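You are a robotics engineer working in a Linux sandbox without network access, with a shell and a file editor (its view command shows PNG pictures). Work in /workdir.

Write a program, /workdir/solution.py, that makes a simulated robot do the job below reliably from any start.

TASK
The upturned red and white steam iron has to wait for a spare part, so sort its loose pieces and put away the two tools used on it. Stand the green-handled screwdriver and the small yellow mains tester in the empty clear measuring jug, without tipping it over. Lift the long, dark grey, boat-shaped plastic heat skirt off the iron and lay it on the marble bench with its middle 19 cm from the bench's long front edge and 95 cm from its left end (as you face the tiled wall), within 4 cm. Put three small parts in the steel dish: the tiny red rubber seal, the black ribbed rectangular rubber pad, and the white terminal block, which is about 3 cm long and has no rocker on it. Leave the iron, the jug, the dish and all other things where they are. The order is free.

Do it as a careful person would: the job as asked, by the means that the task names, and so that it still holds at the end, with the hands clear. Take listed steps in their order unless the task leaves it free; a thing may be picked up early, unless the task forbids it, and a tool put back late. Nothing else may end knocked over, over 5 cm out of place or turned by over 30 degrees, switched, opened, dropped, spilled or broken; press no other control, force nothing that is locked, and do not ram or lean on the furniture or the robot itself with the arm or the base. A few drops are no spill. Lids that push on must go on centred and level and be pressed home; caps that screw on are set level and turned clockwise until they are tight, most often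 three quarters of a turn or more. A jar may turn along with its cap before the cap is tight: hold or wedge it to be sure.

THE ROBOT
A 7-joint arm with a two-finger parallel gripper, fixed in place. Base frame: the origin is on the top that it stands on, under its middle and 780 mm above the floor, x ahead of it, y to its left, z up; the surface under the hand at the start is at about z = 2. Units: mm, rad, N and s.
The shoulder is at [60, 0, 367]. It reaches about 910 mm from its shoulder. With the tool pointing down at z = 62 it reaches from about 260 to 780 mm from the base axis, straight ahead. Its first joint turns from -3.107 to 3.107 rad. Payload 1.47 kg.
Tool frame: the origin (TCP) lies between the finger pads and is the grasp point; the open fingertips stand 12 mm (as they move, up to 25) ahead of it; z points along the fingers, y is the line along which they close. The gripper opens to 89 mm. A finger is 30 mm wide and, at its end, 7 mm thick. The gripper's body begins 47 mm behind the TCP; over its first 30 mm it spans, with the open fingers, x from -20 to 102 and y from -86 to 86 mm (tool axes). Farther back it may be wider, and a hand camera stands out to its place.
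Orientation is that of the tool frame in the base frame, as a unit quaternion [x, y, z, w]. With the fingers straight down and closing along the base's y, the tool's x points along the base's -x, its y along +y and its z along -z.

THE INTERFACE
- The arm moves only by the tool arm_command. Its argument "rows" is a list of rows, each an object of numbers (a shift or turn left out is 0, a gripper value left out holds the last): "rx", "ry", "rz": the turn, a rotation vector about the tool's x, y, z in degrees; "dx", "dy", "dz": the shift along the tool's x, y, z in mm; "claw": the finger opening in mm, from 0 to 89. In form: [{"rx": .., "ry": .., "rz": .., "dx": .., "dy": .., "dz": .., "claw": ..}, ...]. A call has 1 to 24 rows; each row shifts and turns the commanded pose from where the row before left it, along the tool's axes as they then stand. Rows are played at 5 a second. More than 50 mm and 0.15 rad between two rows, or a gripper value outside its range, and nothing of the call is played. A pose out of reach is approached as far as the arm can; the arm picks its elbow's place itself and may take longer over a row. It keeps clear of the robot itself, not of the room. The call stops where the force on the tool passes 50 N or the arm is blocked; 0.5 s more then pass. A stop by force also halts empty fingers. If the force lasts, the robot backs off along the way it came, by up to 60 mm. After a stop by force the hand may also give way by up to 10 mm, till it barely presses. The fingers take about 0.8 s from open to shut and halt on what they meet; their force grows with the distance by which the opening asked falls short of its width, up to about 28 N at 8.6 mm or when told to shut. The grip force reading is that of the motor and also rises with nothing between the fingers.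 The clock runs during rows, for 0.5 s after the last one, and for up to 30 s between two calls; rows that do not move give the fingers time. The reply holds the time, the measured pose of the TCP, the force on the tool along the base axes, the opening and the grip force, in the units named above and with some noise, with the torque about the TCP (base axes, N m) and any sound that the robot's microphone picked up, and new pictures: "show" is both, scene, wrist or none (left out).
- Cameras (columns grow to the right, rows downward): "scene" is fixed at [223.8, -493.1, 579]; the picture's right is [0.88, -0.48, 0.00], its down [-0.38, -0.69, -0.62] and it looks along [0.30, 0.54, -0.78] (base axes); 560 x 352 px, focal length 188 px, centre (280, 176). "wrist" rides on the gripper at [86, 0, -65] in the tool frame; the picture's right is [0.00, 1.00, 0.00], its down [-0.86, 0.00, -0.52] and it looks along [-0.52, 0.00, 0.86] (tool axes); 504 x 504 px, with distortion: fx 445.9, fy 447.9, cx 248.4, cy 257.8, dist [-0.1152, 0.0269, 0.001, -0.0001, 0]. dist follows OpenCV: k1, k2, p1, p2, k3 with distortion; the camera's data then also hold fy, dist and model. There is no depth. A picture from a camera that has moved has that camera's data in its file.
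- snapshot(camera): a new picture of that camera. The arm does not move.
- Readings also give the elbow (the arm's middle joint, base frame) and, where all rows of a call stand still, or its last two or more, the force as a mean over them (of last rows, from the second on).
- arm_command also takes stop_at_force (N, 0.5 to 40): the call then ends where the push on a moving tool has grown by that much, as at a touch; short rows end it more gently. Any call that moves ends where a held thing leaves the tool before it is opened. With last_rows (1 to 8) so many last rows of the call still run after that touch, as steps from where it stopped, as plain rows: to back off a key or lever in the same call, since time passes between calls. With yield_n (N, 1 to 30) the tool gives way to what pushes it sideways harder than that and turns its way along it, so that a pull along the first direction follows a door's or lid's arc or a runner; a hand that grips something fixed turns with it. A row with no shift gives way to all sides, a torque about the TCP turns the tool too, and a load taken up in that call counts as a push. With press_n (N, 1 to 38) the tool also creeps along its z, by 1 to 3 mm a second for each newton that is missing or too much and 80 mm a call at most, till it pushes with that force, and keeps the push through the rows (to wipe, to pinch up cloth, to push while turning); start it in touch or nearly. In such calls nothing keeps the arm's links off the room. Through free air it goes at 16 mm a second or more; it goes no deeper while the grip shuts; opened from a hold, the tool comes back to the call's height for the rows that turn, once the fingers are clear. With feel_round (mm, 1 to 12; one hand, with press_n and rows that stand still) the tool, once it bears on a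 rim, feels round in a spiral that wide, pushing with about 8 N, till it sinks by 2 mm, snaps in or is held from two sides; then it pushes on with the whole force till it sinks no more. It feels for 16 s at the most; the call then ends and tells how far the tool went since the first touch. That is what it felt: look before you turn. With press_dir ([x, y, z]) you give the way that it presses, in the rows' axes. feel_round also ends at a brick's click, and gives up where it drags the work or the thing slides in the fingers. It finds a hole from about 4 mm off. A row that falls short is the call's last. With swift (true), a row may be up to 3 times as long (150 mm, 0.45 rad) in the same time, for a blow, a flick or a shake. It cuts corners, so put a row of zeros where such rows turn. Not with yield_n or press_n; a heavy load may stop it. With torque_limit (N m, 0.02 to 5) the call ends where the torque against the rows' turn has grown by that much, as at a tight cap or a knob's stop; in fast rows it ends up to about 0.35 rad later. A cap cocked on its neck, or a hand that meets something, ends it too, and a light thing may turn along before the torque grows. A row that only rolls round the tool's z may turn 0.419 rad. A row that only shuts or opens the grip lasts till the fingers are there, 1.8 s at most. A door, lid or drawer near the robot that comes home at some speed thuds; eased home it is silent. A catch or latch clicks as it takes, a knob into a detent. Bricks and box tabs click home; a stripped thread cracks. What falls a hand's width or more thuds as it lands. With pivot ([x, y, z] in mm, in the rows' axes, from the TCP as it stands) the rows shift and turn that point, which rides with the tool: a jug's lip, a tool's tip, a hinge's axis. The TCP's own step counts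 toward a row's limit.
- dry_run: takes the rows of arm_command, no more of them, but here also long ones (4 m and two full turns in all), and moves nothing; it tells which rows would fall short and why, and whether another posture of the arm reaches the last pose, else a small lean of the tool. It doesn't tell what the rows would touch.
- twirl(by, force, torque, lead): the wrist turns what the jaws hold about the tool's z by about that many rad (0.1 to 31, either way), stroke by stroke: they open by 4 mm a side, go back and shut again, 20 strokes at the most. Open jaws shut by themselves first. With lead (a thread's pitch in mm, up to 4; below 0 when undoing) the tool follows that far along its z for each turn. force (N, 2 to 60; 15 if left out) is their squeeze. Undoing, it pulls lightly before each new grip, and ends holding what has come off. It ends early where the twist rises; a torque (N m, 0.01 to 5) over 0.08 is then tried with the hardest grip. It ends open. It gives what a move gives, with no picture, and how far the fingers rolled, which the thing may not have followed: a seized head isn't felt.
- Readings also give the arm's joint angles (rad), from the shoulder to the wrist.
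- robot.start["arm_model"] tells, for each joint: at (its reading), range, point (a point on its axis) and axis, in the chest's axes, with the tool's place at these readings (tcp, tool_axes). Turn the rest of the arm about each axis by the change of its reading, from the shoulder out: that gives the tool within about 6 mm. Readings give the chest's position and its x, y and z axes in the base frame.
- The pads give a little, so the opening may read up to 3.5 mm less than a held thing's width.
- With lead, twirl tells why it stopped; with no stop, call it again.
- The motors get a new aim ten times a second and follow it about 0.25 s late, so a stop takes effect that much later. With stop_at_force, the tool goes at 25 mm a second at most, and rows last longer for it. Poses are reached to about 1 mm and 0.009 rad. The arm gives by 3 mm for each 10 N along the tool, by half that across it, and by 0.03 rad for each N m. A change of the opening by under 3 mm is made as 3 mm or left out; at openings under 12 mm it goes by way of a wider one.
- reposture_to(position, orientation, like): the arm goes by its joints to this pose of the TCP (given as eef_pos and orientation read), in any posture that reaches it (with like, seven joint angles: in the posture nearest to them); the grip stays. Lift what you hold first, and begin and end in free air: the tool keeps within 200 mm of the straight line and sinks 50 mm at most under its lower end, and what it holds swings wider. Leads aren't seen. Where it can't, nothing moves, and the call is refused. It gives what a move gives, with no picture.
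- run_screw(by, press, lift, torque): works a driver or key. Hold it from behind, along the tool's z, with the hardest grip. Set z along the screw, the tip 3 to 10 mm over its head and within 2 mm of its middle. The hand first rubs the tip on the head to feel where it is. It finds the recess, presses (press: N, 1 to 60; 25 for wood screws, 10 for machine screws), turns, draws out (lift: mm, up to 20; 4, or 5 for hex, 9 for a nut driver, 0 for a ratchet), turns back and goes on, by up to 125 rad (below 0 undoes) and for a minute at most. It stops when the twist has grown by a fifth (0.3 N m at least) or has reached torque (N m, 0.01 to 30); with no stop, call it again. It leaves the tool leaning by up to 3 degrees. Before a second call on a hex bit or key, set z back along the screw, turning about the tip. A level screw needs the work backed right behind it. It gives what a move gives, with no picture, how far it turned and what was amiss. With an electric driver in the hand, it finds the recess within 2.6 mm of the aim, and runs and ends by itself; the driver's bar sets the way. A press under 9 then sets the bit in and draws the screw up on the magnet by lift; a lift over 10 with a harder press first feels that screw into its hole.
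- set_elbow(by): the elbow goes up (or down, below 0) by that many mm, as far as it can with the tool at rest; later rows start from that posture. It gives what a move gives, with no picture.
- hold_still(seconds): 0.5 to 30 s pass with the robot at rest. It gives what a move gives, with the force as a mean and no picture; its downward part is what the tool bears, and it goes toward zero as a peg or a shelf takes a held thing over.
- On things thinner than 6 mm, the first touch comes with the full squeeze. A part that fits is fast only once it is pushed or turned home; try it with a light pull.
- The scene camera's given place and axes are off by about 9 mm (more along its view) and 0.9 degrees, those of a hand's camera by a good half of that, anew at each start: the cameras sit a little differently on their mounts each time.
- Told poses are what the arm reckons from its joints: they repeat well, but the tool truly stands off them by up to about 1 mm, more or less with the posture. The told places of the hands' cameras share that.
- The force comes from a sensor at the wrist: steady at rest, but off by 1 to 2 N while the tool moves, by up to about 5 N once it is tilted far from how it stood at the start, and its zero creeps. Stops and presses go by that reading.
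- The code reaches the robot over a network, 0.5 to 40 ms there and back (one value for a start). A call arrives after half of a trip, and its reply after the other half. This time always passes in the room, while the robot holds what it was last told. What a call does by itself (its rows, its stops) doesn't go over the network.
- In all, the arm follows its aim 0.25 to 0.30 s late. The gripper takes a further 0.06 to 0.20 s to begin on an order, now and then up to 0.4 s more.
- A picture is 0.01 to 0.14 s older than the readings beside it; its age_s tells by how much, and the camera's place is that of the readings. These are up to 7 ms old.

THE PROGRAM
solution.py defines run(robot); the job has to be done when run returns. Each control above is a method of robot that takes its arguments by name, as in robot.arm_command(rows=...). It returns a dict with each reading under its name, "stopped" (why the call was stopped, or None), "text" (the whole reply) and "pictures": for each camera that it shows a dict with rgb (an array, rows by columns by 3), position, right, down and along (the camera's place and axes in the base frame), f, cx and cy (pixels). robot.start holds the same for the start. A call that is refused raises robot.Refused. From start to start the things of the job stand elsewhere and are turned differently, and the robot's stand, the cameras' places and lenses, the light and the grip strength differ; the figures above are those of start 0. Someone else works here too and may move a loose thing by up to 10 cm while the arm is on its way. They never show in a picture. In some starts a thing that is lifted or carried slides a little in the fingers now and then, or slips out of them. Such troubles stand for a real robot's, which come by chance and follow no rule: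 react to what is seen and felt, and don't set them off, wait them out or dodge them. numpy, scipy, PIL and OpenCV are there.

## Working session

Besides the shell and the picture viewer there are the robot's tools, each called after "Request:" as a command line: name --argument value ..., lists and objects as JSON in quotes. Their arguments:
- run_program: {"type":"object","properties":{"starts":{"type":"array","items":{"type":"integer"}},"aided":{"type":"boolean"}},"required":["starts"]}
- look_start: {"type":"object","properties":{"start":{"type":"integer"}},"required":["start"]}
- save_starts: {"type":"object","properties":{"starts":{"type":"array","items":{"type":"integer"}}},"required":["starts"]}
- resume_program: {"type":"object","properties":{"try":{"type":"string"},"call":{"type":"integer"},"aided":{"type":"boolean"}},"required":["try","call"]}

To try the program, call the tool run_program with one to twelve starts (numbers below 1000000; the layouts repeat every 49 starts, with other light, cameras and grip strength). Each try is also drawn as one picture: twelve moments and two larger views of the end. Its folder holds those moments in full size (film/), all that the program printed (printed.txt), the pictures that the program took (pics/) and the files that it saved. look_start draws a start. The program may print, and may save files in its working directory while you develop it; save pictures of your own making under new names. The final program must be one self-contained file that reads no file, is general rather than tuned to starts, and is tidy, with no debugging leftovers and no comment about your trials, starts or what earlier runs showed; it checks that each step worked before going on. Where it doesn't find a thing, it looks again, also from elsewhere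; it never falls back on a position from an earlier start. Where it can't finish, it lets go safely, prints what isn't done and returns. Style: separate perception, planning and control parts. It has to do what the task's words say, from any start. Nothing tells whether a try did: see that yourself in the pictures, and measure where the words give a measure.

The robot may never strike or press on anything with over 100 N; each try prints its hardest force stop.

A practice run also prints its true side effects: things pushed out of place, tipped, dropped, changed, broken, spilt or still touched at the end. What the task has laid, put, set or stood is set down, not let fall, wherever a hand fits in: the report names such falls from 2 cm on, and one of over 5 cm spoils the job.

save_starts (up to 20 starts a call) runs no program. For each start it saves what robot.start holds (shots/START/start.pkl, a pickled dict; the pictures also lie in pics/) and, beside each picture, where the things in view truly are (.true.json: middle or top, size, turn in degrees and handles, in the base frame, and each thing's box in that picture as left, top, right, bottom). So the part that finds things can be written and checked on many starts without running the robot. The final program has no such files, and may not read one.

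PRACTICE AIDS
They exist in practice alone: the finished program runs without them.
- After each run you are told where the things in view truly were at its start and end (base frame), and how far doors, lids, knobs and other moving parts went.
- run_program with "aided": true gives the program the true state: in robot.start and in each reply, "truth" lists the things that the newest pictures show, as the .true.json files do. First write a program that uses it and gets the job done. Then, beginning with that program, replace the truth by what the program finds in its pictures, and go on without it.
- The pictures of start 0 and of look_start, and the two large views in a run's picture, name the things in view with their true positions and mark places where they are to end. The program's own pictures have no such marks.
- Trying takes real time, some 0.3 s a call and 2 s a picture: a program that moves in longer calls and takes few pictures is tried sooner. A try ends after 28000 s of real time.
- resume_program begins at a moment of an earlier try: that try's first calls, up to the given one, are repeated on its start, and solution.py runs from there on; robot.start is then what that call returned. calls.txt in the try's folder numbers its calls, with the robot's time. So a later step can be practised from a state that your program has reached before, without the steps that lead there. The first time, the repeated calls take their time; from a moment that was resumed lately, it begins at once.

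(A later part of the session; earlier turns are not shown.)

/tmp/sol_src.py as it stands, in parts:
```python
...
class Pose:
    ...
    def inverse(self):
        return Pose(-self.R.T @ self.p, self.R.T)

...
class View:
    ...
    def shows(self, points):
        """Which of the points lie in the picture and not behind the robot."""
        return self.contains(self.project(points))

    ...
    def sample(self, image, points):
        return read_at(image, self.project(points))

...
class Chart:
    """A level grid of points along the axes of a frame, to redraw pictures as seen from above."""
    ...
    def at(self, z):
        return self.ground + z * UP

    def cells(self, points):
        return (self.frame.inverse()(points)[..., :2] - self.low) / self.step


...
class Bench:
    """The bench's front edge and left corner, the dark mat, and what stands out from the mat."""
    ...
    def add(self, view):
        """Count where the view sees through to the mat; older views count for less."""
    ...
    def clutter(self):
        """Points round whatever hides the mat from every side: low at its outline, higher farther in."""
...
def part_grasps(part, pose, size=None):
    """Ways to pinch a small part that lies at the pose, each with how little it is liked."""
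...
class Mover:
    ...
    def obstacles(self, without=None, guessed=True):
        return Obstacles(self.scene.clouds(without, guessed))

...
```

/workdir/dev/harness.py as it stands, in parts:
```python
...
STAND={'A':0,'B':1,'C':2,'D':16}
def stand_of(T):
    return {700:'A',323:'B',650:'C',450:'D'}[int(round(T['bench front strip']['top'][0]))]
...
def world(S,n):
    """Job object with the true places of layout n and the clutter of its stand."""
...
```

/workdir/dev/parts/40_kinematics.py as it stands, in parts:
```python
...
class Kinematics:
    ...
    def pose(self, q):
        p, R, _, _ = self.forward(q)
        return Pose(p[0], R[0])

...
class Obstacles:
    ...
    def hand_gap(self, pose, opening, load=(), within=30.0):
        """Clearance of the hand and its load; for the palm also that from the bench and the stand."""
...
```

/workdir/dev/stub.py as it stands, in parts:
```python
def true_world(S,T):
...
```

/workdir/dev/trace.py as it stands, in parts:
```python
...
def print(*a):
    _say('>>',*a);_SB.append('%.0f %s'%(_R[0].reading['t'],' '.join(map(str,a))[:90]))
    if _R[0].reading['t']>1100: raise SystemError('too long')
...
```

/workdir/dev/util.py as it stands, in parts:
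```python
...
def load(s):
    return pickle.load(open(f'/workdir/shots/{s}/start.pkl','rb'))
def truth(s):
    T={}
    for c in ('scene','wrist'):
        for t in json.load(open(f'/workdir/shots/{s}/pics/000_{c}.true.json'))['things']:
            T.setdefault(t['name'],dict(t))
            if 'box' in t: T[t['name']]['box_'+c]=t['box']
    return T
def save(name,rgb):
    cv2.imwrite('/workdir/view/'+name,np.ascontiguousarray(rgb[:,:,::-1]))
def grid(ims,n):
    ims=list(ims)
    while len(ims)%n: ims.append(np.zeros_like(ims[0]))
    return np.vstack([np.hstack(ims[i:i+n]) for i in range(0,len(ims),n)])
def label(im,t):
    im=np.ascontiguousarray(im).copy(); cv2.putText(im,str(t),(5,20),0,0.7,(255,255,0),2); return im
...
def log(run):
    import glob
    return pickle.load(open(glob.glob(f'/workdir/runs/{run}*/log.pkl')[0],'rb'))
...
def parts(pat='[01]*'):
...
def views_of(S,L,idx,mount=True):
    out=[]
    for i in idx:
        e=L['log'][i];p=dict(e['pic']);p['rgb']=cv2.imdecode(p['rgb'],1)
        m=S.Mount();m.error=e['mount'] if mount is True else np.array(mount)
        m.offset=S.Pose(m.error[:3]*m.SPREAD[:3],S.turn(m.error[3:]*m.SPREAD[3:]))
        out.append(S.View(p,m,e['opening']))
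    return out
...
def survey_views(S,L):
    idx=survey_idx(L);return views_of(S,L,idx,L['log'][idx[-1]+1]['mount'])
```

```bash
cd /workdir; cat dev/trace.py; ls runs/017_start1/pics | grep png | tr '\n' ' '; sed -n '108,125p' runs/017_start1/calls.txt; cd dev; python3 -c "
from util import *
L=log('017_start1/..//017_start1') if 0 else pickle.load(open('/workdir/runs/017_start1/log.pkl','rb'))
print(type(L),len(L))
for i in list(range(72,77))+list(range(110,118)):
    r=L[i]
    print(i,{k:(np.round(r[k],1).tolist() if k!='stopped' else r[k]) for k in ('t','eef_pos','force','moment','stopped') if k in r})
T=truth(1)
for n,t in T.items(): print(n,t.get('centre',t.get('top')),t.get('size'),t.get('yaw'))
"
```

```text
# ---------------------------------------------------------------- development trace
import pickle, time, traceback
_LOG=[];_CTX=[];_T={};_R=[None]
_NAMES={SEAL:'red steam seal',BLOCK:'terminal block',PAD:'black ribbed rubber pad',DISH:'steel parts dish',SKIRT:'iron heat skirt',JUG:'measuring jug',TESTER:'yellow mains tester',SCREWDRIVER:'green screwdriver'}
def _f(v): return '('+' '.join('%.0f'%x for x in v)+')'
import builtins
_OUT=open('trace.txt','w')
def _say(*a): builtins.print('%5.0f'%_R[0].reading['t'],*a,file=_OUT,flush=True)
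_SB=[]
def print(*a):
    _say('>>',*a);_SB.append('%.0f %s'%(_R[0].reading['t'],' '.join(map(str,a))[:90]))
    if _R[0].reading['t']>1100: raise SystemError('too long')
def _picture(self,camera='wrist'):
    r=self.robot.snapshot(camera=camera);p=r['pictures'][camera]
    for t in r.get('truth') or []: _T[t['name']]=t
    q=dict(p);q['rgb']=cv2.imencode('.jpg',p['rgb'],[cv2.IMWRITE_JPEG_QUALITY,98,cv2.IMWRITE_JPEG_SAMPLING_FACTOR,cv2.IMWRITE_JPEG_SAMPLING_FACTOR_444])[1]
    _LOG.append(dict(pic=q,opening=self.opening,truth={t['name']:t for t in r.get('truth') or []},ctx=list(_CTX),t=self.reading['t'],q=self.q,hand=(self.pose.p,self.pose.R),mount=_J[0].lookout.mount.error.copy(),held=_J[0].mover.hold and _J[0].mover.hold.thing.name))
    return p
Arm.picture=_picture
def _err(thing,s):
    if s is None: return 'None'
    c=s.pose([thing.length/2,0,0]) if thing in TOOLS else s.pose([14,0,0]) if thing is JUG else s.pose.p
    t=_T.get(_NAMES[thing]);e=''
    if t: e=' ERR %s'%_f(c[:2]-t['centre'][:2])
    return '%s %.0f° m%.2f%s%s'%(_f(c),bearing(s.pose.R[:,0])/DEG,s.misfit,'' if s.size in (None,getattr(thing,'size',None)) else ' '+str(s.size),e)
def _wrap(cls,name,show=None,ctx=False):
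    f=getattr(cls,name)
    def g(self,*a,**k):
        if ctx: _CTX.append((name,)+tuple(x.name for x in a[:1] if hasattr(x,'name')))
        t=time.process_time()
        try: r=f(self,*a,**k)
        finally:
            if ctx: _CTX.pop()
        if show:
            m=show(self,r,*a,**k)
            if m: _say(m,'[%.0fs]'%(time.process_time()-t) if time.process_time()-t>4 else '')
        return r
    setattr(cls,name,g)
def _way(w): return 'p%s z%s x%s c%.1f q%s'%(_f(w.pose.p),_f(w.pose.R[:,2]*100),_f(w.pose.R[:,0]*100),w.cost,_f(w.q/DEG))
_wrap(Scene,'sight',lambda s,r,th,v,near:'sight %s #%d x%d: %s'%(th.colour if hasattr(th,'colour') else th.name,len(_LOG)-1,len(v),_err(th,r)))
_wrap(Scene,'follow_up',lambda s,r,th,v:'  follow #%d: %s'%(len(_LOG)-1,_err(th,r)))
_wrap(Scene,'gather_leads',lambda s,r,th,v:'leads %s: %s'%(th.name,' | '.join(_err(th,l) for l in s.leads[th])))
_wrap(Scene,'part_in_dish',lambda s,r,th,v:'  in dish #%d %s: %s'%(len(_LOG)-1,th.colour,r and '%s m%.2f'%(_f(s.stowed[th].pose.p),s.stowed[th].misfit)))
_wrap(Scene,'tool_in_jug',lambda s,r,th,v:'  in jug #%d %s: %s %s'%(len(_LOG)-1,th.colour,r and 'tilt %.0f'%(np.arccos(-s.stowed[th].pose.R[2,0])/DEG),{k:_T[_NAMES[th]][k] for k in('centre','tilt')} if _NAMES[th] in _T else ''))
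_wrap(Scene,'skirt_error',lambda s,r:'  skirt error %.0f'%r)
_wrap(Mover,'feel_down',lambda s,r,w,*a:'  down %s short %.1f'%(_way(w) if w.q is not None else '',r))
_wrap(Handler,'_grasps',lambda s,r,th:'  grasps %d'%len(r[0]))
_wrap(Handler,'pick_up',lambda s,r,th:'  holds w %.1f'%s.arm.opening,True)
_wrap(Handler,'set_down',None,True)
_wrap(Lookout,'survey',lambda s,r:'survey done, mat %s edge %s %.1f mount %s'%(_f(s.scene.bench.mat_corner),_f(s.scene.bench.edge.p),bearing(s.scene.bench.edge.R[:,0])/DEG,s.mount.error.round(1)),True)
_wrap(Lookout,'measure_left_end',lambda s,r:'corner %s goal %s'%(_f(s.scene.bench.corner.p),_f(s.scene.bench.corner([950,190,0]))),True)
_wrap(Lookout,'inspect',None,True);_wrap(Lookout,'put_away',None,True)
_wrap(Lookout,'look',lambda s,r,w:None if r else '  !! no view')
_play=Arm._play
def _pl(self,poses,**k):
    import sys
    if sys._getframe(1).f_code.co_name=='swing': _say('  !! refused; glide from',_f(self.q/DEG),'to',_f(poses[-1].p))
    return _play(self,poses,**k)
Arm._play=_pl
_wrap(Mover,'_follow',lambda s,r,route:None if r else '  !! off posture %s want %s'%(_f(s.arm.q/DEG),_f(route[-1]/DEG)))
_note=Arm._note
def _nt(self,r):
    st=_note(self,r)
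    if st and 'as was asked' not in st: _say('  !! stop',st[:90],_f(self.pose.p),'f',self.reading['force'])
    return st
Arm._note=_nt
_J=[None]
def run(robot):
    j=_J[0]=Job(robot);_R[0]=j.mover.arm
    for t in robot.start.get('truth') or []: _T[t['name']]=t
    try: j.run()
    except Exception: _say(traceback.format_exc());_SB.append(traceback.format_exc()[-300:])
    builtins.print(' | '.join(_SB[:6]+['...%d'%len(_SB)]+_SB[-2:] if len(_SB)>8 else _SB),'cpu %.0f'%time.process_time())
    _say('cpu %.0f'%time.process_time(),'mount',j.lookout.mount.error.round(1))
    pickle.dump(dict(log=_LOG,start={k:v for k,v in robot.start.items() if k!='pictures'}),open('log.pkl','wb'))
000_scene.png 000_wrist.png 006_wrist.png 008_wrist.png 012_wrist.png 014_wrist.png 017_wrist.png 022_wrist.png 027_wrist.png 032_wrist.png 034_wrist.png 036_wrist.png 041_wrist.png 045_wrist.png 047_wrist.png 051_wrist.png 057_wrist.png 067_wrist.png 080_wrist.png 082_wrist.png 087_wrist.png 097_wrist.png 102_wrist.png 112_wrist.png 126_wrist.png 128_wrist.png 133_wrist.png 142_wrist.png 147_wrist.png 156_wrist.png 161_wrist.png 169_wrist.png 174_wrist.png 183_wrist.png 188_wrist.png 198_wrist.png 203_wrist.png 217_wrist.png 220_wrist.png 226_wrist.png 232_wrist.png 247_wrist.png 250_wrist.png 263_wrist.png 266_wrist.png 272_wrist.png 274_wrist.png 279_wrist.png 281_wrist.png 286_wrist.png 306_wrist.png 309_wrist.png 311_wrist.png 314_wrist.png 318_wrist.png 321_wrist.png 325_wrist.png 334_wrist.png 338_wrist.png 346_wrist.png 351_wrist.png 359_wrist.png 363_wrist.png 371_wrist.png 374_wrist.png 377_wrist.png 380_wrist.png 384_wrist.png 393_wrist.png 397_wrist.png 405_wrist.png 410_wrist.png 418_wrist.png 422_wrist.png 430_wrist.png 433_wrist.png 436_wrist.png 108 147.6 s reposture_to
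109 149.0 s arm_command
110 149.0 s snapshot
111 150.0 s arm_command
112 151.9 s arm_command
113 152.8 s arm_command
114 153.9 s arm_command
115 155.8 s reposture_to
116 157.2 s reposture_to
117 158.5 s arm_command
118 158.5 s snapshot
119 163.7 s reposture_to
120 165.1 s reposture_to
121 166.4 s arm_command
122 166.4 s snapshot
123 167.4 s arm_command
124 169.2 s arm_command
125 170.1 s arm_command
<class 'dict'> 2Traceback (most recent call last):
  File "<string>", line 6, in <module>
    r=L[i]
      ~^^^
KeyError: 72
```

```bash
cd /workdir/dev; rm -f ../view/*; python3 -c "
from util import *
L=pickle.load(open('/workdir/runs/017_start1/log.pkl','rb'))['log']
ims=[label(cv2.imdecode(L[i]['pic']['rgb'],1),i) for i in (17,18,23,24)]
save('a.png',grid(ims,2))
T=truth(1)
for n,t in T.items(): print(n,t.get('centre',t.get('top')),t.get('size'),t.get('yaw'))
"
```

```text
green screwdriver [363.0, 90.0, 17.0] [29.0, 29.0, 231.0] 45.0
measuring jug [579.0, -331.0, 75.0] [173.0, 120.0, 145.0] -45.0
yellow mains tester [463.0, -209.0, 9.0] [13.0, 13.0, 132.0] -45.0
iron heat skirt [648.0, 175.0, 161.0] [254.0, 128.0, 26.0] 102.0
bench front strip [323.0, -313.0, 0.0] [1200.0, 250.0] -45.0
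red steam seal [542.0, -73.0, 6.0] [14.0, 14.0, 7.0] -99.0
steel parts dish [375.0, -80.0, 23.0] [150.0, 146.0, 42.0] 136.0
black ribbed rubber pad [358.0, -336.0, 6.0] [80.0, 36.0, 12.0] 137.0
terminal block [604.0, -123.0, 8.0] [26.0, 17.0, 11.0] 133.0
bit case lid [480.0, 197.0, 39.0] None None
skirt's neutral contact [647.0, 83.0, 153.0] None None
screwdriver bit case [472.0, 201.0, 30.0] [146.0, 76.0, 8.0] -18.0
small screw [494.0, 135.0, 29.0] [7.0, 7.0, 8.0] 165.0
skirt's live contact [686.0, 92.0, 153.0] None None
large fibre router back antenna [596.0, 356.0, 90.0] None None
black cord clamp [542.0, 165.0, 29.0] [7.0, 12.0, 5.0] -4.0
```

View /workdir/view/a.png

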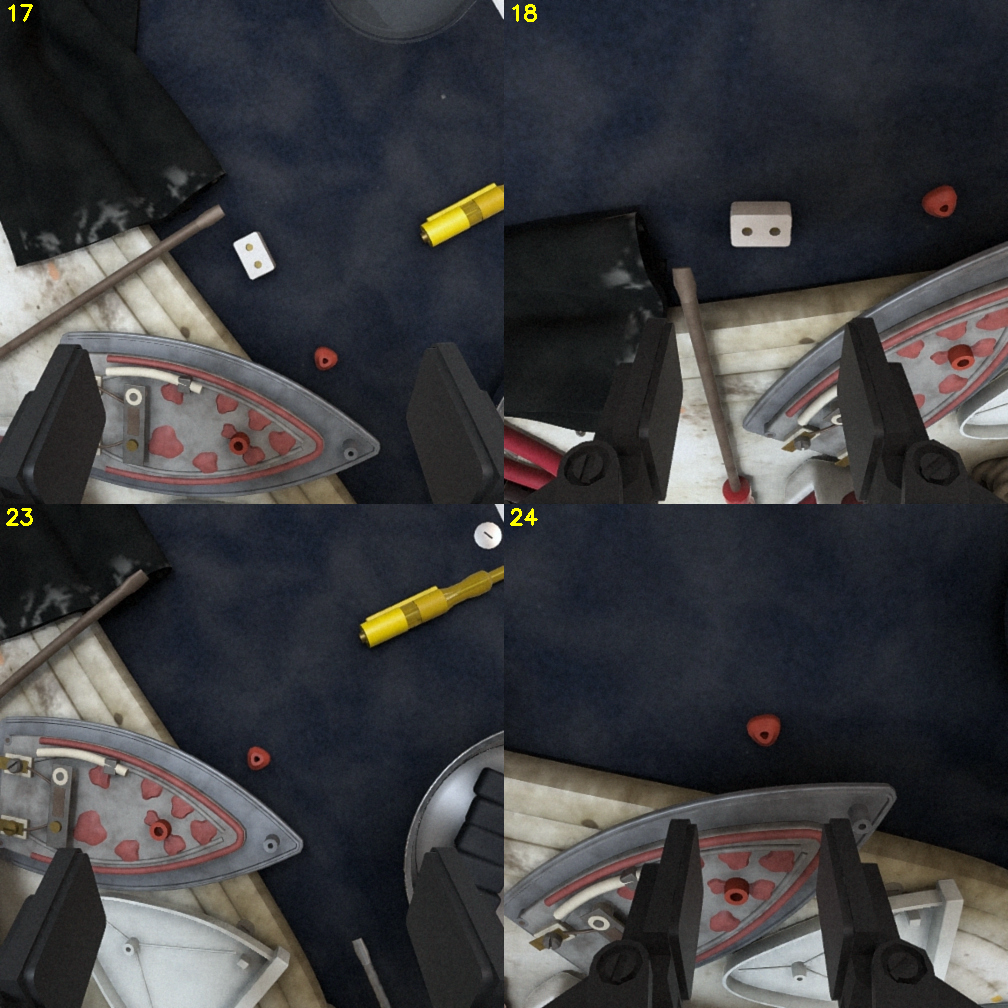

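```bash
cd /workdir/dev; cat parts/10_camera.py parts/20_bench.py; cat t13.py; sed -n 58,90p util.py
```

```text
# ======================================================================================
# Perception: cameras
# ======================================================================================

OUT_OF_VIEW = -1e4


class Mount:
    """How the hand camera truly sits, found from features matched between its pictures."""

    SPREAD = np.array([4.0] * 3 + [0.007] * 3)

    def __init__(self):
        self.error = np.zeros(6)
        self.offset = Pose(np.zeros(3), np.eye(3))
        self.seen = []
        self.matches = []
        self.sift = cv2.SIFT_create(900, contrastThreshold=0.02)

    def learn(self, view):
        grey = cv2.cvtColor(view.rgb, cv2.COLOR_RGB2GRAY)
        keys, words = self.sift.detectAndCompute(grey, view.inner.astype(np.uint8))
        if len(keys) < 20:
            return
        rays = view.own_rays([k.pt for k in keys])
        known = len(self.matches)
        for other, other_rays, other_words in self.seen:
            if np.linalg.norm(view.told.p - other.p) < 30:
                continue
            pairs = [(a.queryIdx, a.trainIdx)
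                     for a, b in cv2.BFMatcher().knnMatch(words, other_words, k=2)
                     if a.distance < 0.75 * b.distance]
            if len(pairs) >= 8:
                i, j = np.array(pairs).T
                step = view.told.inverse() * other
                miss = self._ray_miss(self.offset, step.p, step.R, rays[i], other_rays[j])
                good = np.flatnonzero(np.abs(miss) < 0.027)[:80]
                if len(good) >= 8:
                    self.matches += [(step.p, step.R, rays[i[k]], other_rays[j[k]], 8 / (8 + len(good))) for k in good]
        self.seen.append((view.told, rays, words))
        if len(self.matches) > known:
            self._solve(view.K[0, 0])

    @staticmethod
    def _ray_miss(offset, shift, rotation, first, second):
        """By what angle matched rays fail to meet, where the told camera has moved so between them."""
        u, v = first @ offset.R.T, (rotation @ (second @ offset.R.T)[..., None])[..., 0]
        base = unit(shift + rotation @ offset.p - offset.p)
        bu, bv = np.cross(base, u), np.cross(base, v)
        return (bu * v).sum(1) / np.sqrt((bu ** 2 + bv ** 2).sum(1))

    def _solve(self, focal):
        *matches, weight = (np.array(column) for column in zip(*self.matches))

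        def offset(x):
            return Pose(x[:3] * self.SPREAD[:3], turn(x[3:] * self.SPREAD[3:]))

        def residuals(x, scale):
            miss = focal * self._ray_miss(offset(x), *matches) / scale
            return np.concatenate([x, 2 * scale * np.sign(miss) * np.sqrt(weight * np.log1p(miss ** 2))])

        for scale in (4.0, 1.0):
            self.error = optimize.least_squares(residuals, self.error, args=(scale,), max_nfev=15).x
        self.offset = offset(self.error)


class View:
    """One picture of the hand camera, with its camera model."""

    def __init__(self, picture, mount, opening):
        self.rgb = np.ascontiguousarray(picture["rgb"])
        axes = np.column_stack([picture["right"], picture["down"], picture["along"]])
        self.told = Pose(np.array(picture["position"], float), Rotation.from_matrix(axes).as_matrix())
        self.K = np.array([[picture["f"], 0, picture["cx"]],
                           [0, picture.get("fy", picture["f"]), picture["cy"]], [0, 0, 1.0]])
        self.dist = np.array(picture.get("dist", np.zeros(5)), float)
        self.mount = mount
        self.edge_fields = {}
        self.clear = ~self._robot_mask(opening)

    def _robot_mask(self, opening):
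        """Where the fingers and the robot's stand hide the bench."""
        tip = fingertip_reach(opening) + 4
        fingers = [[(x, side * (opening / 2 + y), z) for x in (-20, 20)
                    for y, z in ((-5, tip), (12, tip), (19, tip - 14), (-5, -25), (45, -25))] for side in (-1, 1)]
        outlines = [self._pixels(HAND_CAMERA.inverse()(finger), limit=np.inf) for finger in fingers]
        return self.covered_by(outlines + [self.project(BASE_PLATE), self.project(COLUMN)])

    def covered_by(self, outlines):
        """A mask of the convex hulls of these sets of pixels."""
        mask = np.zeros(self.rgb.shape[:2], np.uint8)
        for pixels in outlines:
            pixels = pixels[pixels[:, 0] > OUT_OF_VIEW]
            if len(pixels) > 2:
                cv2.fillConvexPoly(mask, cv2.convexHull(pixels.round().astype(np.int32)), 1)
        return mask > 0

    @property
    def pose(self):
        return self.told * self.mount.offset

    @cached_property
    def smooth(self):
        return cv2.GaussianBlur(self.rgb.astype(np.float32), (0, 0), 0.9)

    @cached_property
    def light(self):
        return self.smooth.mean(2)

    @cached_property
    def inner(self):
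        """The clear part of the picture, less a small border."""
        return ndimage.binary_erosion(self.clear, iterations=3)

    def _pixels(self, local, limit=1.2):
        depth = np.maximum(local[..., 2], 1e-3)
        x, y = local[..., 0] / depth, local[..., 1] / depth
        r2 = x * x + y * y
        k1, k2, p1, p2, _ = self.dist
        near = np.minimum(r2, 1.2)
        bend = 1 + near * (k1 + near * k2)
        u = self.K[0, 0] * (x * bend + 2 * p1 * x * y + p2 * (r2 + 2 * x * x)) + self.K[0, 2]
        v = self.K[1, 1] * (y * bend + 2 * p2 * x * y + p1 * (r2 + 2 * y * y)) + self.K[1, 2]
        lost = (local[..., 2] < 1) | (r2 > limit)
        return np.where(lost[..., None], OUT_OF_VIEW, np.stack([u, v], -1))

    def project(self, points):
        return self._pixels(self.pose.inverse()(points))

    def contains(self, pixels):
        rows, cols = self.inner.shape
        return self.inner[np.clip(pixels[..., 1], 0, rows - 1).astype(int),
                          np.clip(pixels[..., 0], 0, cols - 1).astype(int)]

    def shows(self, points):
        """Which of the points lie in the picture and not behind the robot."""
        return self.contains(self.project(points))

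    def own_rays(self, pixels):
        pixels = np.asarray(pixels, np.float64).reshape(-1, 1, 2)
        flat = cv2.undistortPoints(pixels, self.K, self.dist).reshape(-1, 2)
        return unit(np.column_stack([flat, np.ones(len(flat))]))

    def rays(self, pixels):
        return self.own_rays(pixels) @ self.pose.R.T

    def on_plane(self, pixels, z):
        """Where the pixels' rays meet the level plane at height z."""
        rays, eye = self.rays(pixels), self.pose.p
        return eye + rays * ((z - eye[2]) / np.minimum(rays[:, 2:], -1e-3))

    def sample(self, image, points):
        return read_at(image, self.project(points))

    def grain(self, point):
        """The size of a pixel at the point, in mm."""
        return float(np.linalg.norm(point - self.pose.p)) / self.K[0, 0]


def read_at(image, pixels):
    pixels = pixels.astype(np.float32)
    flat = pixels.ndim == 2
    values = cv2.remap(image, pixels[None] if flat else pixels, None, cv2.INTER_LINEAR,
                       borderMode=cv2.BORDER_REPLICATE)
    return values[0] if flat else values


class Chart:
    """A level grid of points along the axes of a frame, to redraw pictures as seen from above."""

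    def __init__(self, frame, low, high, step):
        self.frame, self.low, self.step = frame, np.array(low[:2], float), step
        x, y = np.meshgrid(np.arange(low[0], high[0], step), np.arange(low[1], high[1], step))
        self.ground = frame(np.dstack([x, y, np.zeros_like(x)]))
        self.shape = x.shape

    @classmethod
    def around(cls, points, margin, step):
        points = np.atleast_2d(points)
        return cls(upright((0, 0, 0), 0), points.min(0) - margin, points.max(0) + margin, step)

    def at(self, z):
        return self.ground + z * UP

    def cells(self, points):
        return (self.frame.inverse()(points)[..., :2] - self.low) / self.step


def meeting_point(eyes, rays):
    """The point nearest to all rays, and the most by which it misses one."""
    across = [np.eye(3) - np.outer(r, r) for r in rays]
    point = np.linalg.lstsq(sum(across), sum(a @ e for a, e in zip(across, eyes)), rcond=None)[0]
    return point, max(np.linalg.norm(a @ (point - e)) for a, e in zip(across, eyes))


# ======================================================================================
# Perception: the bench, the mat and the clutter on it
# ======================================================================================

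def mat_coloured(view):
    """Where the picture is as dark as the navy mat, and no warmer."""
    red, _, blue = np.moveaxis(view.smooth, 2, 0)
    return ((view.light < 74) & (red < 1.22 * blue + 6)).astype(np.float32)


def marble_borders(view, beyond):
    """Points of the bench's plane where the marble ends at the "floor" or the "mat", and the ways into the marble."""
    blue = cv2.GaussianBlur(view.smooth[..., 2], (0, 0), 1.5)
    edges = (cv2.Canny(blue.astype(np.uint8), 10, 22, L2gradient=True) > 0) & view.inner
    rows, cols = np.nonzero(edges)
    pixels = np.column_stack([cols, rows])[::2].astype(float)
    if len(pixels) < 10:
        return np.empty((0, 3)), np.empty((0, 3))
    slope = unit(np.column_stack([read_at(g, pixels) for g in np.gradient(blue)[::-1]]) + 1e-9)
    points = view.on_plane(pixels, 0)
    inward = np.cross(unit(view.on_plane(pixels + slope[:, ::-1] * [1, -1], 0) - points), UP)
    inward *= np.sign(((view.on_plane(pixels + slope, 0) - points) * inward).sum(1))[:, None]

    def across(image, *steps):
        return np.array([view.sample(image, points + step * inward) for step in steps])

    inner, outer = across(blue, 9, 18, 32), across(blue, -9, -18, -32)
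    plain = (inner.min(0) > np.maximum(70, 0.82 * inner.max(0))) & (
        np.abs(np.median(across(blue, 45, 58, 70), 0) - inner.mean(0)) < 0.15 * inner.mean(0))
    if beyond == "mat":
        ends = (across(mat_coloured(view), -9, -18, -32).min(0) > 0.5) & (outer.max(0) < 0.6 * inner.min(0))
    else:
        ends = (inner.min(0) > 1.05 * outer.max(0)) & (np.median(outer, 0) > 0.33 * inner.mean(0))
    good = (plain & ends & view.shows(points + 18 * inward) & view.shows(points - 18 * inward)
            & (np.linalg.norm(points - view.pose.p, axis=1) < 1200))
    return points[good], inward[good]


def longest_border(points, inward):
    """A frame on the straight border with the most points, with its y into the marble. Or None."""
    best, most = None, 40
    for seed in range(0, len(points), max(1, len(points) // 150)):
        centre, normal = points[seed], inward[seed]
        for slack in (16, 10, 7):
            near = (np.abs((points - centre) @ normal) < slack) & (inward @ normal > 0.98)
            if near.sum() < 20:
                break
            centre = points[near].mean(0)
            across = np.cross(np.linalg.svd(points[near] - centre, full_matrices=False)[2][0], UP)
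            normal = across * np.sign(across @ normal)
        else:
            if near.sum() > most and np.ptp(points[near] @ np.cross(normal, UP)) > 300:
                best, most = upright(normal * (centre @ normal), bearing(normal) - np.pi / 2), near.sum()
    return best


def find_front_edge(views):
    """A frame on the bench's front edge (x to the right, y toward the wall) and the width of bare marble. Or None.

    The mat lies squared with the bench, so the edge is the border that faces the mat's across the marble.
    """
    def borders(beyond):
        return [np.vstack(column) for column in zip(*(marble_borders(view, beyond) for view in views))]

    mat = longest_border(*borders("mat")) if views else None
    if mat is None:
        return None
    points, inward = borders("floor")
    facing = (inward @ mat.R[:, 1] < -0.97) & (mat.inverse()(points)[:, 1] > 100)
    edge = longest_border(points[facing], inward[facing])
    if edge is None or edge.R[:, 1] @ mat.R[:, 1] > -np.cos(2.5 * DEG):
        return None
    return edge, float(edge.inverse()(mat([-500, 0, 0]))[1])


def find_left_end(view, edge):
    """How far along the front edge's frame the marble begins, or None if the view doesn't show its corner."""
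    points, inward = marble_borders(view, "floor")
    points, inward = edge.inverse()(points), inward @ edge.R
    front = points[(inward[:, 1] > 0.95) & (np.abs(points[:, 1]) < 25), 0]
    end = points[(inward[:, 0] > 0.95) & (points[:, 1] > 0) & (points[:, 1] < 260)]
    if len(end) < 12 or len(front) < 12:
        return None
    support = np.abs(end[:, :1] - end[:, 0]) < 7
    line = end[support[support.sum(1).argmax()]]
    x = float(np.median(line[:, 0]))
    meets_front = line[:, 1].min() < 70 and np.sum(front < x - 30) < 6 and np.sum((front > x) & (front < x + 150)) > 5
    return x if len(line) >= 12 and meets_front else None


def find_mat_start(edge, bare, views):
    """How far along the front edge's frame the mat begins."""
    chart = Chart(edge, (-200, bare + 10), (700, bare + 220), 4.0)
    ground = chart.at(MAT_TOP)
    seen = sum(view.shows(ground) for view in views).sum(0)
    dark = sum(view.sample(mat_coloured(view), ground) * view.shows(ground) for view in views).sum(0)
    return chart.low[0] + chart.step * ndimage.binary_opening(dark > 0.6 * seen + 3, iterations=3).argmax()


class Bench:
    """The bench's front edge and left corner, the dark mat, and what stands out from the mat."""

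    LEVELS = (14.0, 27.0, 40.0)
    BARE_DEPTH, UNCHARTED_HEIGHT = 560.0, 300.0     # beside the mat, the hand keeps high from this depth on

    def __init__(self, edge, bare, views):
        self.edge, self.corner = edge, None
        self.mat_corner = np.array([find_mat_start(edge, bare, views), bare])
        self.chart = Chart(edge, self.mat_corner + (28, 16), (1100, 960), 4.0)
        self.seen = np.zeros((len(self.LEVELS),) + self.chart.shape, np.float32)
        self.open = np.zeros_like(self.seen)
        left = self.mat_corner[0] - 40
        self.limits = edge(box_points([box((-300, 1000), (WORK_DEPTH, WORK_DEPTH), (0, 800)),
                                       box((left - 350, left), (self.BARE_DEPTH + 40, WORK_DEPTH),
                                           (0, self.UNCHARTED_HEIGHT))], 30))
        for view in views:
            self.add(view)

    def add(self, view):
        """Count where the view sees through to the mat; older views count for less."""
        dark = mat_coloured(view)
        for level, seen, free in zip(self.LEVELS, self.seen, self.open):
            pixels = view.project(self.chart.at(level))
            shown = view.contains(pixels)
            seen[shown] = 0.8 * seen[shown] + 1
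            free[shown] = 0.8 * free[shown] + read_at(dark, pixels)[shown]

    def _into_mat(self, point):
        return float((self.edge.inverse()(point)[:2] - self.mat_corner).min())

    def ground(self, point):
        """The height of the mat or the marble under the point."""
        return MAT_TOP * (self._into_mat(point) > 0)

    def on_marble(self, point):
        return -15 < self.edge.inverse()(point)[1] < self.BARE_DEPTH and self._into_mat(point) < 16

    def clutter(self):
        """Points round whatever hides the mat from every side: low at its outline, higher farther in."""
        solid = ndimage.binary_fill_holes(((self.seen > 0) & (self.open < 0.3 * self.seen)).any(0))
        labels, _ = ndimage.label(solid)
        solid &= np.bincount(labels.ravel())[labels] * self.chart.step ** 2 > 4000
        depth = ndimage.distance_transform_edt(solid) * self.chart.step
        top = self.chart.ground + np.clip(18 + 0.6 * depth, 48, 125)[..., None] * UP
        outline = solid & (depth < 1.5 * self.chart.step)
        return np.vstack([top[::2, ::2][solid[::2, ::2]]] + [self.chart.at(z)[outline] for z in (12, 24, 36, 48)])


from harness import *
import sys
S=parts('[0-7]*')
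ims=[]
for run in sys.argv[1:]:
    L=pickle.load(open('/workdir/runs/'+run+'/log.pkl','rb'));n=int(run.split('start')[1])
    W=true_world(S,{**truth(STAND[stand_of(truth(n%49))]),**truth(n%49)});c=W['bench'];nrm=c.R[:,1];edge=S.Pose(nrm*(c.p@nrm),c.R)
    V=survey_views(S,L);B=S.Bench(edge,260,V)
    rest=[i for i,e in enumerate(L['log']) if i>=len(V) and not e['held']][:40]
    def draw():
        g=B.chart.at(2);tot=sum(v.sample(v.rgb,g).astype(float)*v.shows(g)[...,None] for v in V);cnt=sum(v.shows(g) for v in V)
        im=(255*(tot/np.maximum(cnt,1)[...,None]/255)**.6).astype(np.uint8)
        im=up(im,1.4)
        cs,_=cv2.findContours(B.mat.astype(np.uint8),0,1);cv2.drawContours(im,[(c*1.4).astype(int) for c in cs],-1,(0,255,0),1)
        P=B.clutter()
        for p in P[P[:,2]==12]:
            u=B.chart.cells(p)*1.4;cv2.circle(im,(int(u[0]),int(u[1])),0,(255,0,0),-1)
        return label(im[::-1],run)
    ims.append(draw())
    for v in views_of(S,L,rest): B.add(v)
    ims.append(draw())
    print(run,[int(np.percentile(v.light,10)) for v in V])
save('a.png',grid(ims,2))
def views_of(S,L,idx,mount=True):
    out=[]
    for i in idx:
        e=L['log'][i];p=dict(e['pic']);p['rgb']=cv2.imdecode(p['rgb'],1)
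        m=S.Mount();m.error=e['mount'] if mount is True else np.array(mount)
        m.offset=S.Pose(m.error[:3]*m.SPREAD[:3],S.turn(m.error[3:]*m.SPREAD[3:]))
        out.append(S.View(p,m,e['opening']))
    return out
def survey_idx(L):
    out=[]
    for i,e in enumerate(L['log']):
        if ('survey',) not in e['ctx']: break
        out.append(i)
    return out
def survey_views(S,L):
    idx=survey_idx(L);return views_of(S,L,idx,L['log'][idx[-1]+1]['mount'])
```

```bash
cd /workdir/dev; cat harness.py; cat > t13.py <<'EOF'
from harness import *
import sys
S=parts('[0-7]*')
ims=[]
for run in sys.argv[1:]:
    L=pickle.load(open('/workdir/runs/'+run+'/log.pkl','rb'));n=int(run.split('start')[1])
    W=true_world(S,{**truth(STAND[stand_of(truth(n%49))]),**truth(n%49)});c=W['bench'];nrm=c.R[:,1];edge=S.Pose(nrm*(c.p@nrm),c.R)
    V=survey_views(S,L);B=S.Bench(edge,260,V)
    rest=[i for i,e in enumerate(L['log']) if i>=len(V) and not e['held']][:14]
    for v in views_of(S,L,rest): B.add(v)
    ch=S.Chart(c,(640,250),(1640,800),1.0)
    g=ch.at(27);tot=sum(v.sample(v.rgb,g).astype(float)*v.shows(g)[...,None] for v in V);cnt=sum(v.shows(g) for v in V)
    im=(255*(tot/np.maximum(cnt,1)[...,None]/255)**.6).astype(np.uint8)
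    P=B.clutter()
    for p in P[P[:,2]==12]:
        u=ch.cells(p);cv2.circle(im,(int(u[0]),int(u[1])),1,(255,0,0),-1)
    if not ims:
      for m in range(49):
        Wm=true_world(S,{**truth(STAND[stand_of(truth(m))]),**truth(m)})
        for k,col in (('seal',(255,128,128)),('block',(255,255,255)),('pad',(0,255,255))):
            u=ch.cells(c(Wm['bench'].inverse()(Wm[k].p)));cv2.drawMarker(im,(int(u[0]),int(u[1])),col,0,7)
    ims.append(label(im[::-1],run))
save('a.png',grid(ims,1))
EOF
export OMP_NUM_THREADS=1 OPENBLAS_NUM_THREADS=1; python3 t13.py 017_start1 017_start35; cat /tmp/fake.txt
```

```text
from util import *
import types,time
np.set_printoptions(suppress=True,precision=0,linewidth=170)
STAND={'A':0,'B':1,'C':2,'D':16}
def stand_of(T):
    return {700:'A',323:'B',650:'C',450:'D'}[int(round(T['bench front strip']['top'][0]))]
LOGS={'A':'012_start0','B':'013_start1','C':'013_start2','D':'013_start16'}
_B={}
def world(S,n):
    """Job object with the true places of layout n and the clutter of its stand."""
    T=truth(n);k=stand_of(T);W={}
    for m in range(n%49,60,49): T={**truth(m),**T}
    T={**{a:b for a,b in truth(STAND[k]).items() if a in('green screwdriver','yellow mains tester','measuring jug','iron heat skirt')},**T}
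    W=true_world(S,T)
    j=S.Job(types.SimpleNamespace(start=load(n)));sc=j.scene
    if k not in _B:
        L=pickle.load(open('/workdir/runs/'+LOGS[k]+'/log.pkl','rb'))
        c=W['bench'];nrm=c.R[:,1];edge=S.Pose(nrm*(c.p@nrm),c.R)
        _B[k]=S.Bench(edge,260,survey_views(S,L));_B[k].corner=c
    sc.bench=_B[k]
    for key,th in dict(seal=S.SEAL,block=S.BLOCK,pad=S.PAD,dish=S.DISH,skirt=S.SKIRT,jug=S.JUG,tester=S.TESTER,driver=S.SCREWDRIVER).items():
        if key in W: sc.note(th,S.Sighting(W[key],0.3,getattr(th,'size',None)))
    return j,k
def way(S,w): return 'p%s z%s x%s c%.1f q%s'%(w.pose.p,w.pose.R[:,2]*100,w.pose.R[:,0]*100,w.cost,None if w.q is None else w.q/S.DEG)
```

View /workdir/view/a.png

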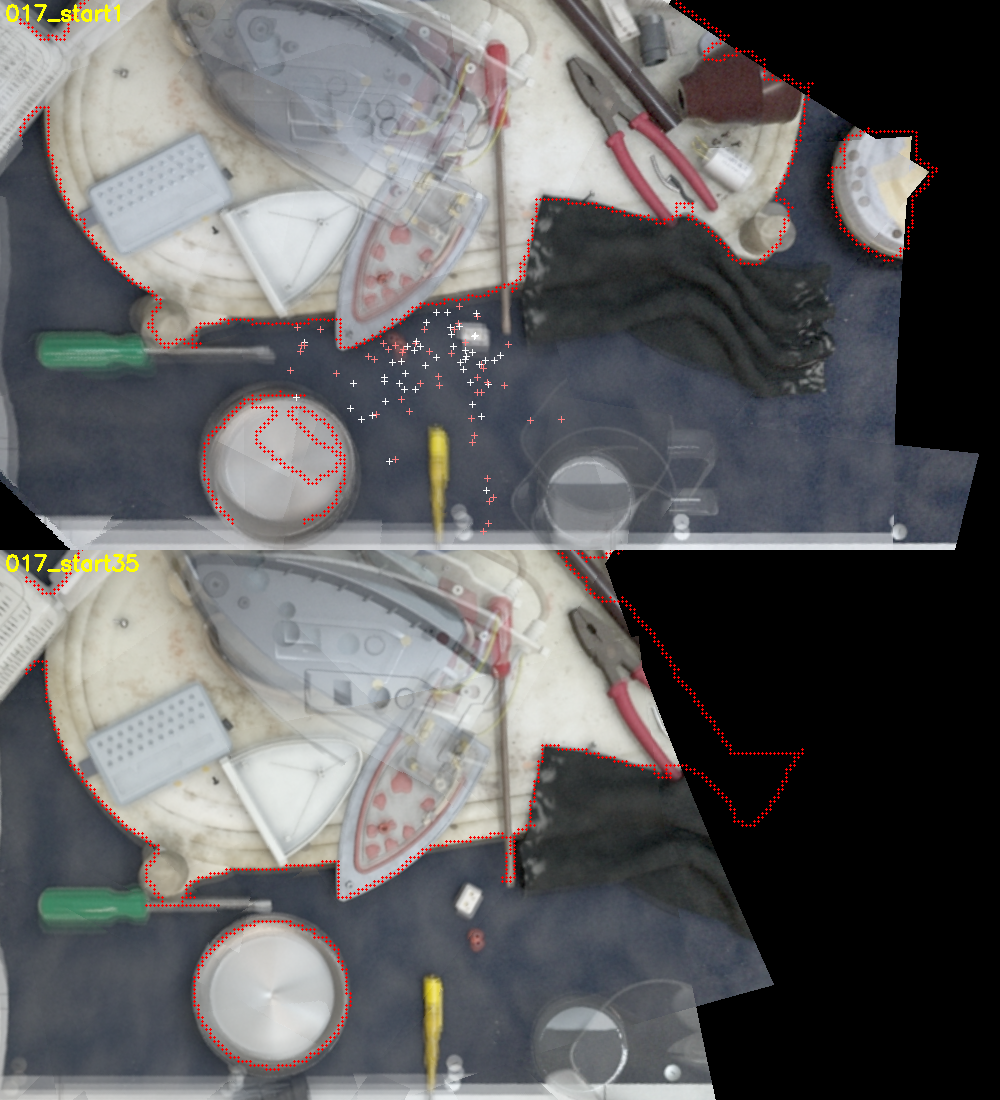

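```bash
cd /workdir/dev; sed -n '/^def lowest/,$p' parts/40_kinematics.py; cat > t15.py <<'EOF'
from harness import *
import sys
S=parts('[0-7]*')
run='017_start1';n=1
L=pickle.load(open('/workdir/runs/'+run+'/log.pkl','rb'))
j,k=world(S,n);sc=j.scene
V=survey_views(S,L);B=S.Bench(sc.bench.edge,260,V)
for v in views_of(S,L,[i for i,e in enumerate(L['log'][:24]) if i>=len(V) and not e['held']]): B.add(v)
sc.bench=B
del sc.places[S.BLOCK]
sc.places[S.SEAL].pose.p[:2]+=(2,1)
ob=j.mover.obstacles(S.SEAL)
ways=S.part_grasps(S.SEAL,sc.places[S.SEAL].pose)
g=np.array([j.mover.planner.hand_gap(w,ob,-99) for w in ways])
print(len(ways),np.sort(g)[::-1][:10].round(1).tolist())
P=B.clutter();d=np.hypot(*(P-sc.places[S.SEAL].pose.p).T[:2]);print(np.sort(d[P[:,2]==12])[:8])
EOF
export OMP_NUM_THREADS=1 OPENBLAS_NUM_THREADS=1; python3 t15.py; cat /tmp/fake.txt
```

```text
def lowest(boxes):
    return min(float(pose.p[2] - np.abs(pose.R[2]) @ half) for pose, half in boxes)


def gap_to_segment(a, b, points):
    if not len(points):
        return np.inf
    share = np.clip((points - a) @ (b - a) / ((b - a) @ (b - a)), 0, 1)
    return float(np.sqrt(((points - a - share[:, None] * (b - a)) ** 2).sum(1).min()))


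class Obstacles:
    """Points that the hand, its load and the arm have to keep clear of."""

    STAND = np.vstack([BASE_PLATE[BASE_PLATE[:, 2] > 30], COLUMN])

    def __init__(self, clouds):
        self.points = np.vstack([np.empty((0, 3))] + list(clouds))
        self.tree = spatial.cKDTree(self.points)

    def near(self, centre, radius):
        return self.points[self.tree.query_ball_point(centre, radius)]

    def gap(self, boxes, within=60.0):
        """The boxes' clearance, told up to the given distance."""
        return min([within] + [gap_to_points([b], self.near(b[0].p, np.linalg.norm(b[1]) + within)) for b in boxes])

    def hand_gap(self, pose, opening, load=(), within=30.0):
        """Clearance of the hand and its load; for the palm also that from the bench and the stand."""
        palm = placed(pose, palm_boxes(opening))
        front = placed(pose, finger_boxes(opening) + list(load))
        gap = min(self.gap(palm + front, within), lowest(palm) - 8)
        if np.hypot(pose.p[0], pose.p[1]) < 520:
            gap = min(gap, gap_to_points(palm + front, self.STAND) - 14)
        return gap

    def arm_gap(self, kinematics, q):
        """Clearance of the wrist and forearm from the things and the stand, and of the elbow from the mast."""
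        p, R, joints, _ = (a[0] for a in kinematics.forward(q))
        elbow, wrist, flange, back = joints[3], joints[4], joints[6], p - 255 * R[:, 2]
        points = self.near(wrist, 300)
        forearm = wrist + 0.6 * (elbow - wrist)
        links = ((flange, back, 42), (back, wrist, 48), (wrist, forearm, 55))
        gaps = [gap_to_segment(a, b, points) - r for a, b, r in links]
        gaps += [gap_to_segment(a, b, self.STAND) - r - 25 for a, b, r in links[:2]]
        gaps += [min(a[2], b[2]) - r - 10 for a, b, r in links]
        gaps += [flat_distance(joint, MAST) - 145 for joint in (joints[2], elbow, wrist)]
        return min(gaps)


1296 [-0.6, -0.6, -0.7, -0.7, -1.1, -1.1, -1.1, -1.1, -1.2, -1.2]
[14. 16. 16. 17. 17. 19. 19. 20.]
 0 A  1.7 0.8 | 4.5 1.7 | 2.3 1.6 | 4.7 3.9 | 5.8 2.9 | 1.4 0.9 | moves 81 cpu 30  
 1 B  1.5 0.8 | 3.2 1.9 | 4.3 2.0 | 3.2 1.7 | 4.0 2.4 | 2.7 2.2 | moves 89 cpu 42  
 2 C  1.0 0.6 | 2.0 1.5 | 1.5 0.5 | 3.8 1.6 | 5.9 2.4 | 2.2 1.7 | moves 86 cpu 27  
 3 A  1.3 0.8 | 3.5 2.0 | 2.8 2.4 | 4.7 3.9 | 5.9 2.6 | 1.5 1.0 | moves 87 cpu 28  
 4 A  1.2 0.6 | 3.8 1.9 | 3.0 2.4 | 4.7 3.9 | 5.8 2.9 | 1.5 1.0 | moves 88 cpu 29  
 5 A  4.8 1.8 | 5.0 3.2 | 3.9 3.4 | 4.7 3.9 | 5.8 2.9 | 1.4 0.9 | moves 86 cpu 26  
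 6 A  1.6 0.9 | 2.4 1.8 | 2.0 0.5 | 5.2 3.9 | 5.8 2.9 | 1.6 1.1 | moves 100 cpu 29  
 7 A  1.1 0.7 | 2.0 1.5 | 2.3 0.6 | 4.7 3.9 | 5.8 2.9 | 1.4 0.9 | moves 91 cpu 26  
 8 B  2.1 1.6 | 4.5 3.5 | 3.4 2.9 | 3.2 1.7 | 4.0 2.4 | 2.5 1.4 | moves 102 cpu 39  
 9 B  5.9 5.9 | 5.6 5.6 | 0.7 0.3 | 1.1 0.6 | 3.9 1.7 | 4.0 2.4 | 1.9 1.4 | moves 103 cpu 45 there is no clear way to go;there is no clear way to go;Not done: the black rubber pad is not seen in its place. 
10 C  1.4 0.8 | 2.0 1.5 | 0.8 0.5 | 3.2 1.6 | 5.9 2.4 | 1.4 0.9 | moves 83 cpu 30  
11 C  7.8 1.3 | 2.0 1.4 | 2.2 0.8 | 3.0 1.6 | 5.9 2.4 | 2.0 1.6 | moves 86 cpu 31  
12 A  1.0 0.5 | 3.7 1.3 | 1.2 0.5 | 4.7 3.9 | 5.8 2.9 | 1.4 0.9 | moves 85 cpu 27  
13 A  1.0 0.7 | 3.0 1.9 | 2.7 1.3 | 4.7 3.9 | 5.8 2.9 | 1.4 0.9 | moves 89 cpu 26  
14 A  0.9 0.5 | 2.4 1.7 | 7.0 1.3 | 5.3 4.0 | 5.8 2.9 | 1.4 0.9 | moves 87 cpu 31  
15 A  0.9 0.6 | 3.1 1.9 | 2.7 2.1 | 4.7 3.9 | 5.8 2.9 | 2.3 1.8 | moves 82 cpu 31  
16 D  1.4 0.8 | 3.6 2.6 | 2.4 2.0 | 3.3 1.7 | 4.2 2.5 | 3.7 2.2 | moves 88 cpu 41  
17 B  1.5 0.9 | 1.9 1.3 | 3.9 0.8 | 3.9 1.7 | 4.0 2.4 | 1.9 1.4 | moves 95 cpu 45  
18 A  1.0 0.6 | 2.1 1.5 | 1.2 0.6 | 4.7 4.0 | 5.8 2.9 | 1.4 0.9 | moves 86 cpu 29  
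19 B  1.7 1.0 | 4.5 1.5 | 1.6 1.2 | 3.2 1.7 | 4.0 2.4 | 1.9 1.4 | moves 94 cpu 42  
20 A  1.7 0.7 | 2.4 1.7 | 2.3 1.5 | 5.2 3.9 | 5.8 2.9 | 1.4 0.9 | moves 83 cpu 31  
21 A  5.3 1.0 | 2.9 0.3 | 4.7 3.9 | 5.8 2.9 | 1.4 0.9 | moves 74 cpu 24  missing 1
22 B  1.8 1.2 | 2.3 1.2 | 2.3 1.7 | 3.2 1.7 | 4.0 2.4 | 3.3 2.1 | moves 99 cpu 37  
23 C  10.2 1.8 | 3.8 1.4 | 1.1 0.6 | 3.8 1.6 | 5.9 2.4 | 1.4 0.9 | moves 84 cpu 28  
24 A  8.5 1.7 | 2.1 1.4 | 1.5 0.9 | 5.2 3.9 | 5.8 2.9 | 1.4 0.9 | moves 87 cpu 29  
25 A  0.9 0.5 | 2.4 1.5 | 2.9 1.1 | 4.7 4.0 | 5.8 2.9 | 1.4 0.9 | moves 91 cpu 29  
26 C  3.6 0.9 | 2.0 1.6 | 0.8 0.5 | 3.2 1.6 | 5.9 2.4 | 1.4 0.9 | moves 80 cpu 30  
27 B  1.5 0.9 | 1.7 1.2 | 1.4 0.8 | 3.9 1.7 | 4.0 2.4 | 1.9 1.4 | moves 91 cpu 46  
28 B  6.9 2.7 | 3.9 3.0 | 3.1 1.6 | 3.2 1.7 | 4.0 2.4 | 2.4 1.3 | moves 102 cpu 54  
29 C  2.3 0.8 | 8.7 1.0 | 2.0 0.4 | 3.2 1.6 | 5.9 2.4 | 1.4 0.9 | moves 85 cpu 34  
30 D  1.7 1.1 | 2.8 2.4 | 2.0 1.4 | 3.3 1.7 | 4.2 2.5 | 2.5 1.5 | moves 93 cpu 34  
31 B  1.7 1.0 | 3.1 1.5 | 3.9 1.7 | 4.0 2.4 | 3.4 2.8 | moves 88 cpu 34  missing 1
32 B  1.5 0.7 | 1.9 1.5 | 1.5 1.2 | 3.2 1.7 | 4.0 2.4 | 1.9 1.4 | moves 90 cpu 45  
33 C  1.2 0.5 | 3.0 1.9 | 2.8 3.3 | 3.8 1.6 | 5.9 2.4 | 1.4 0.9 | moves 85 cpu 31  
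34 A  1.6 0.9 | 1.9 1.5 | 3.7 0.7 | 4.7 3.9 | 5.8 2.9 | 2.1 1.6 | moves 86 cpu 28  
35 A  4.4 1.4 | 3.5 2.4 | 4.5 3.9 | 5.2 3.9 | 5.8 2.9 | 1.4 0.9 | moves 87 cpu 25  
36 D  1.9 0.7 | 2.0 1.5 | 2.9 1.6 | 4.0 1.7 | 4.2 2.5 | 2.5 1.5 | moves 93 cpu 37  
37 A  1.3 0.7 | 3.2 1.9 | 2.6 3.4 | 4.7 3.9 | 5.8 2.9 | 1.4 0.9 | moves 84 cpu 27  
38 B  2.8 2.3 | 4.3 3.5 | 5.1 4.6 | 3.9 1.7 | 4.0 2.4 | 2.4 1.3 | moves 115 cpu 43  
39 C  1.2 0.7 | 2.1 1.4 | 1.0 0.6 | 3.2 1.6 | 5.9 2.4 | 1.4 0.9 | moves 80 cpu 26  
40 B  1.5 1.0 | 3.1 1.4 | 1.6 0.7 | 3.2 1.7 | 4.0 2.4 | 1.9 1.4 | moves 98 cpu 37  
41 C  1.1 0.5 | 4.7 1.9 | 2.5 3.4 | 3.2 1.6 | 5.9 2.4 | 1.4 0.9 | moves 84 cpu 28  
42 C  1.1 0.5 | 7.0 1.6 | 1.7 0.6 | 3.0 1.6 | 5.9 2.4 | 1.4 0.9 | moves 86 cpu 28  
43 C  0.9 0.4 | 3.9 0.6 | 3.8 1.6 | 5.9 2.4 | 1.4 0.9 | moves 78 cpu 23  missing 1
44 A  1.1 0.5 | 3.0 2.0 | 2.6 3.5 | 4.5 3.9 | 5.8 2.9 | 1.5 1.0 | moves 89 cpu 28  
45 B  2.9 2.1 | 4.8 3.7 | 5.1 4.5 | 3.9 1.7 | 4.0 2.4 | 2.4 1.3 | moves 111 cpu 45  
46 C  2.3 1.9 | 3.6 1.7 | 3.1 2.7 | 3.0 1.6 | 6.6 2.4 | 1.4 0.9 | moves 96 cpu 35  
47 A  1.0 0.6 | 6.4 1.5 | 1.9 1.5 | 4.7 3.9 | 5.8 2.9 | 2.0 1.5 | moves 83 cpu 31  
48 A  6.0 1.8 | 2.3 1.7 | 3.3 0.5 | 4.5 3.9 | 5.8 2.9 | 2.2 1.7 | moves 95 cpu 33  
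```

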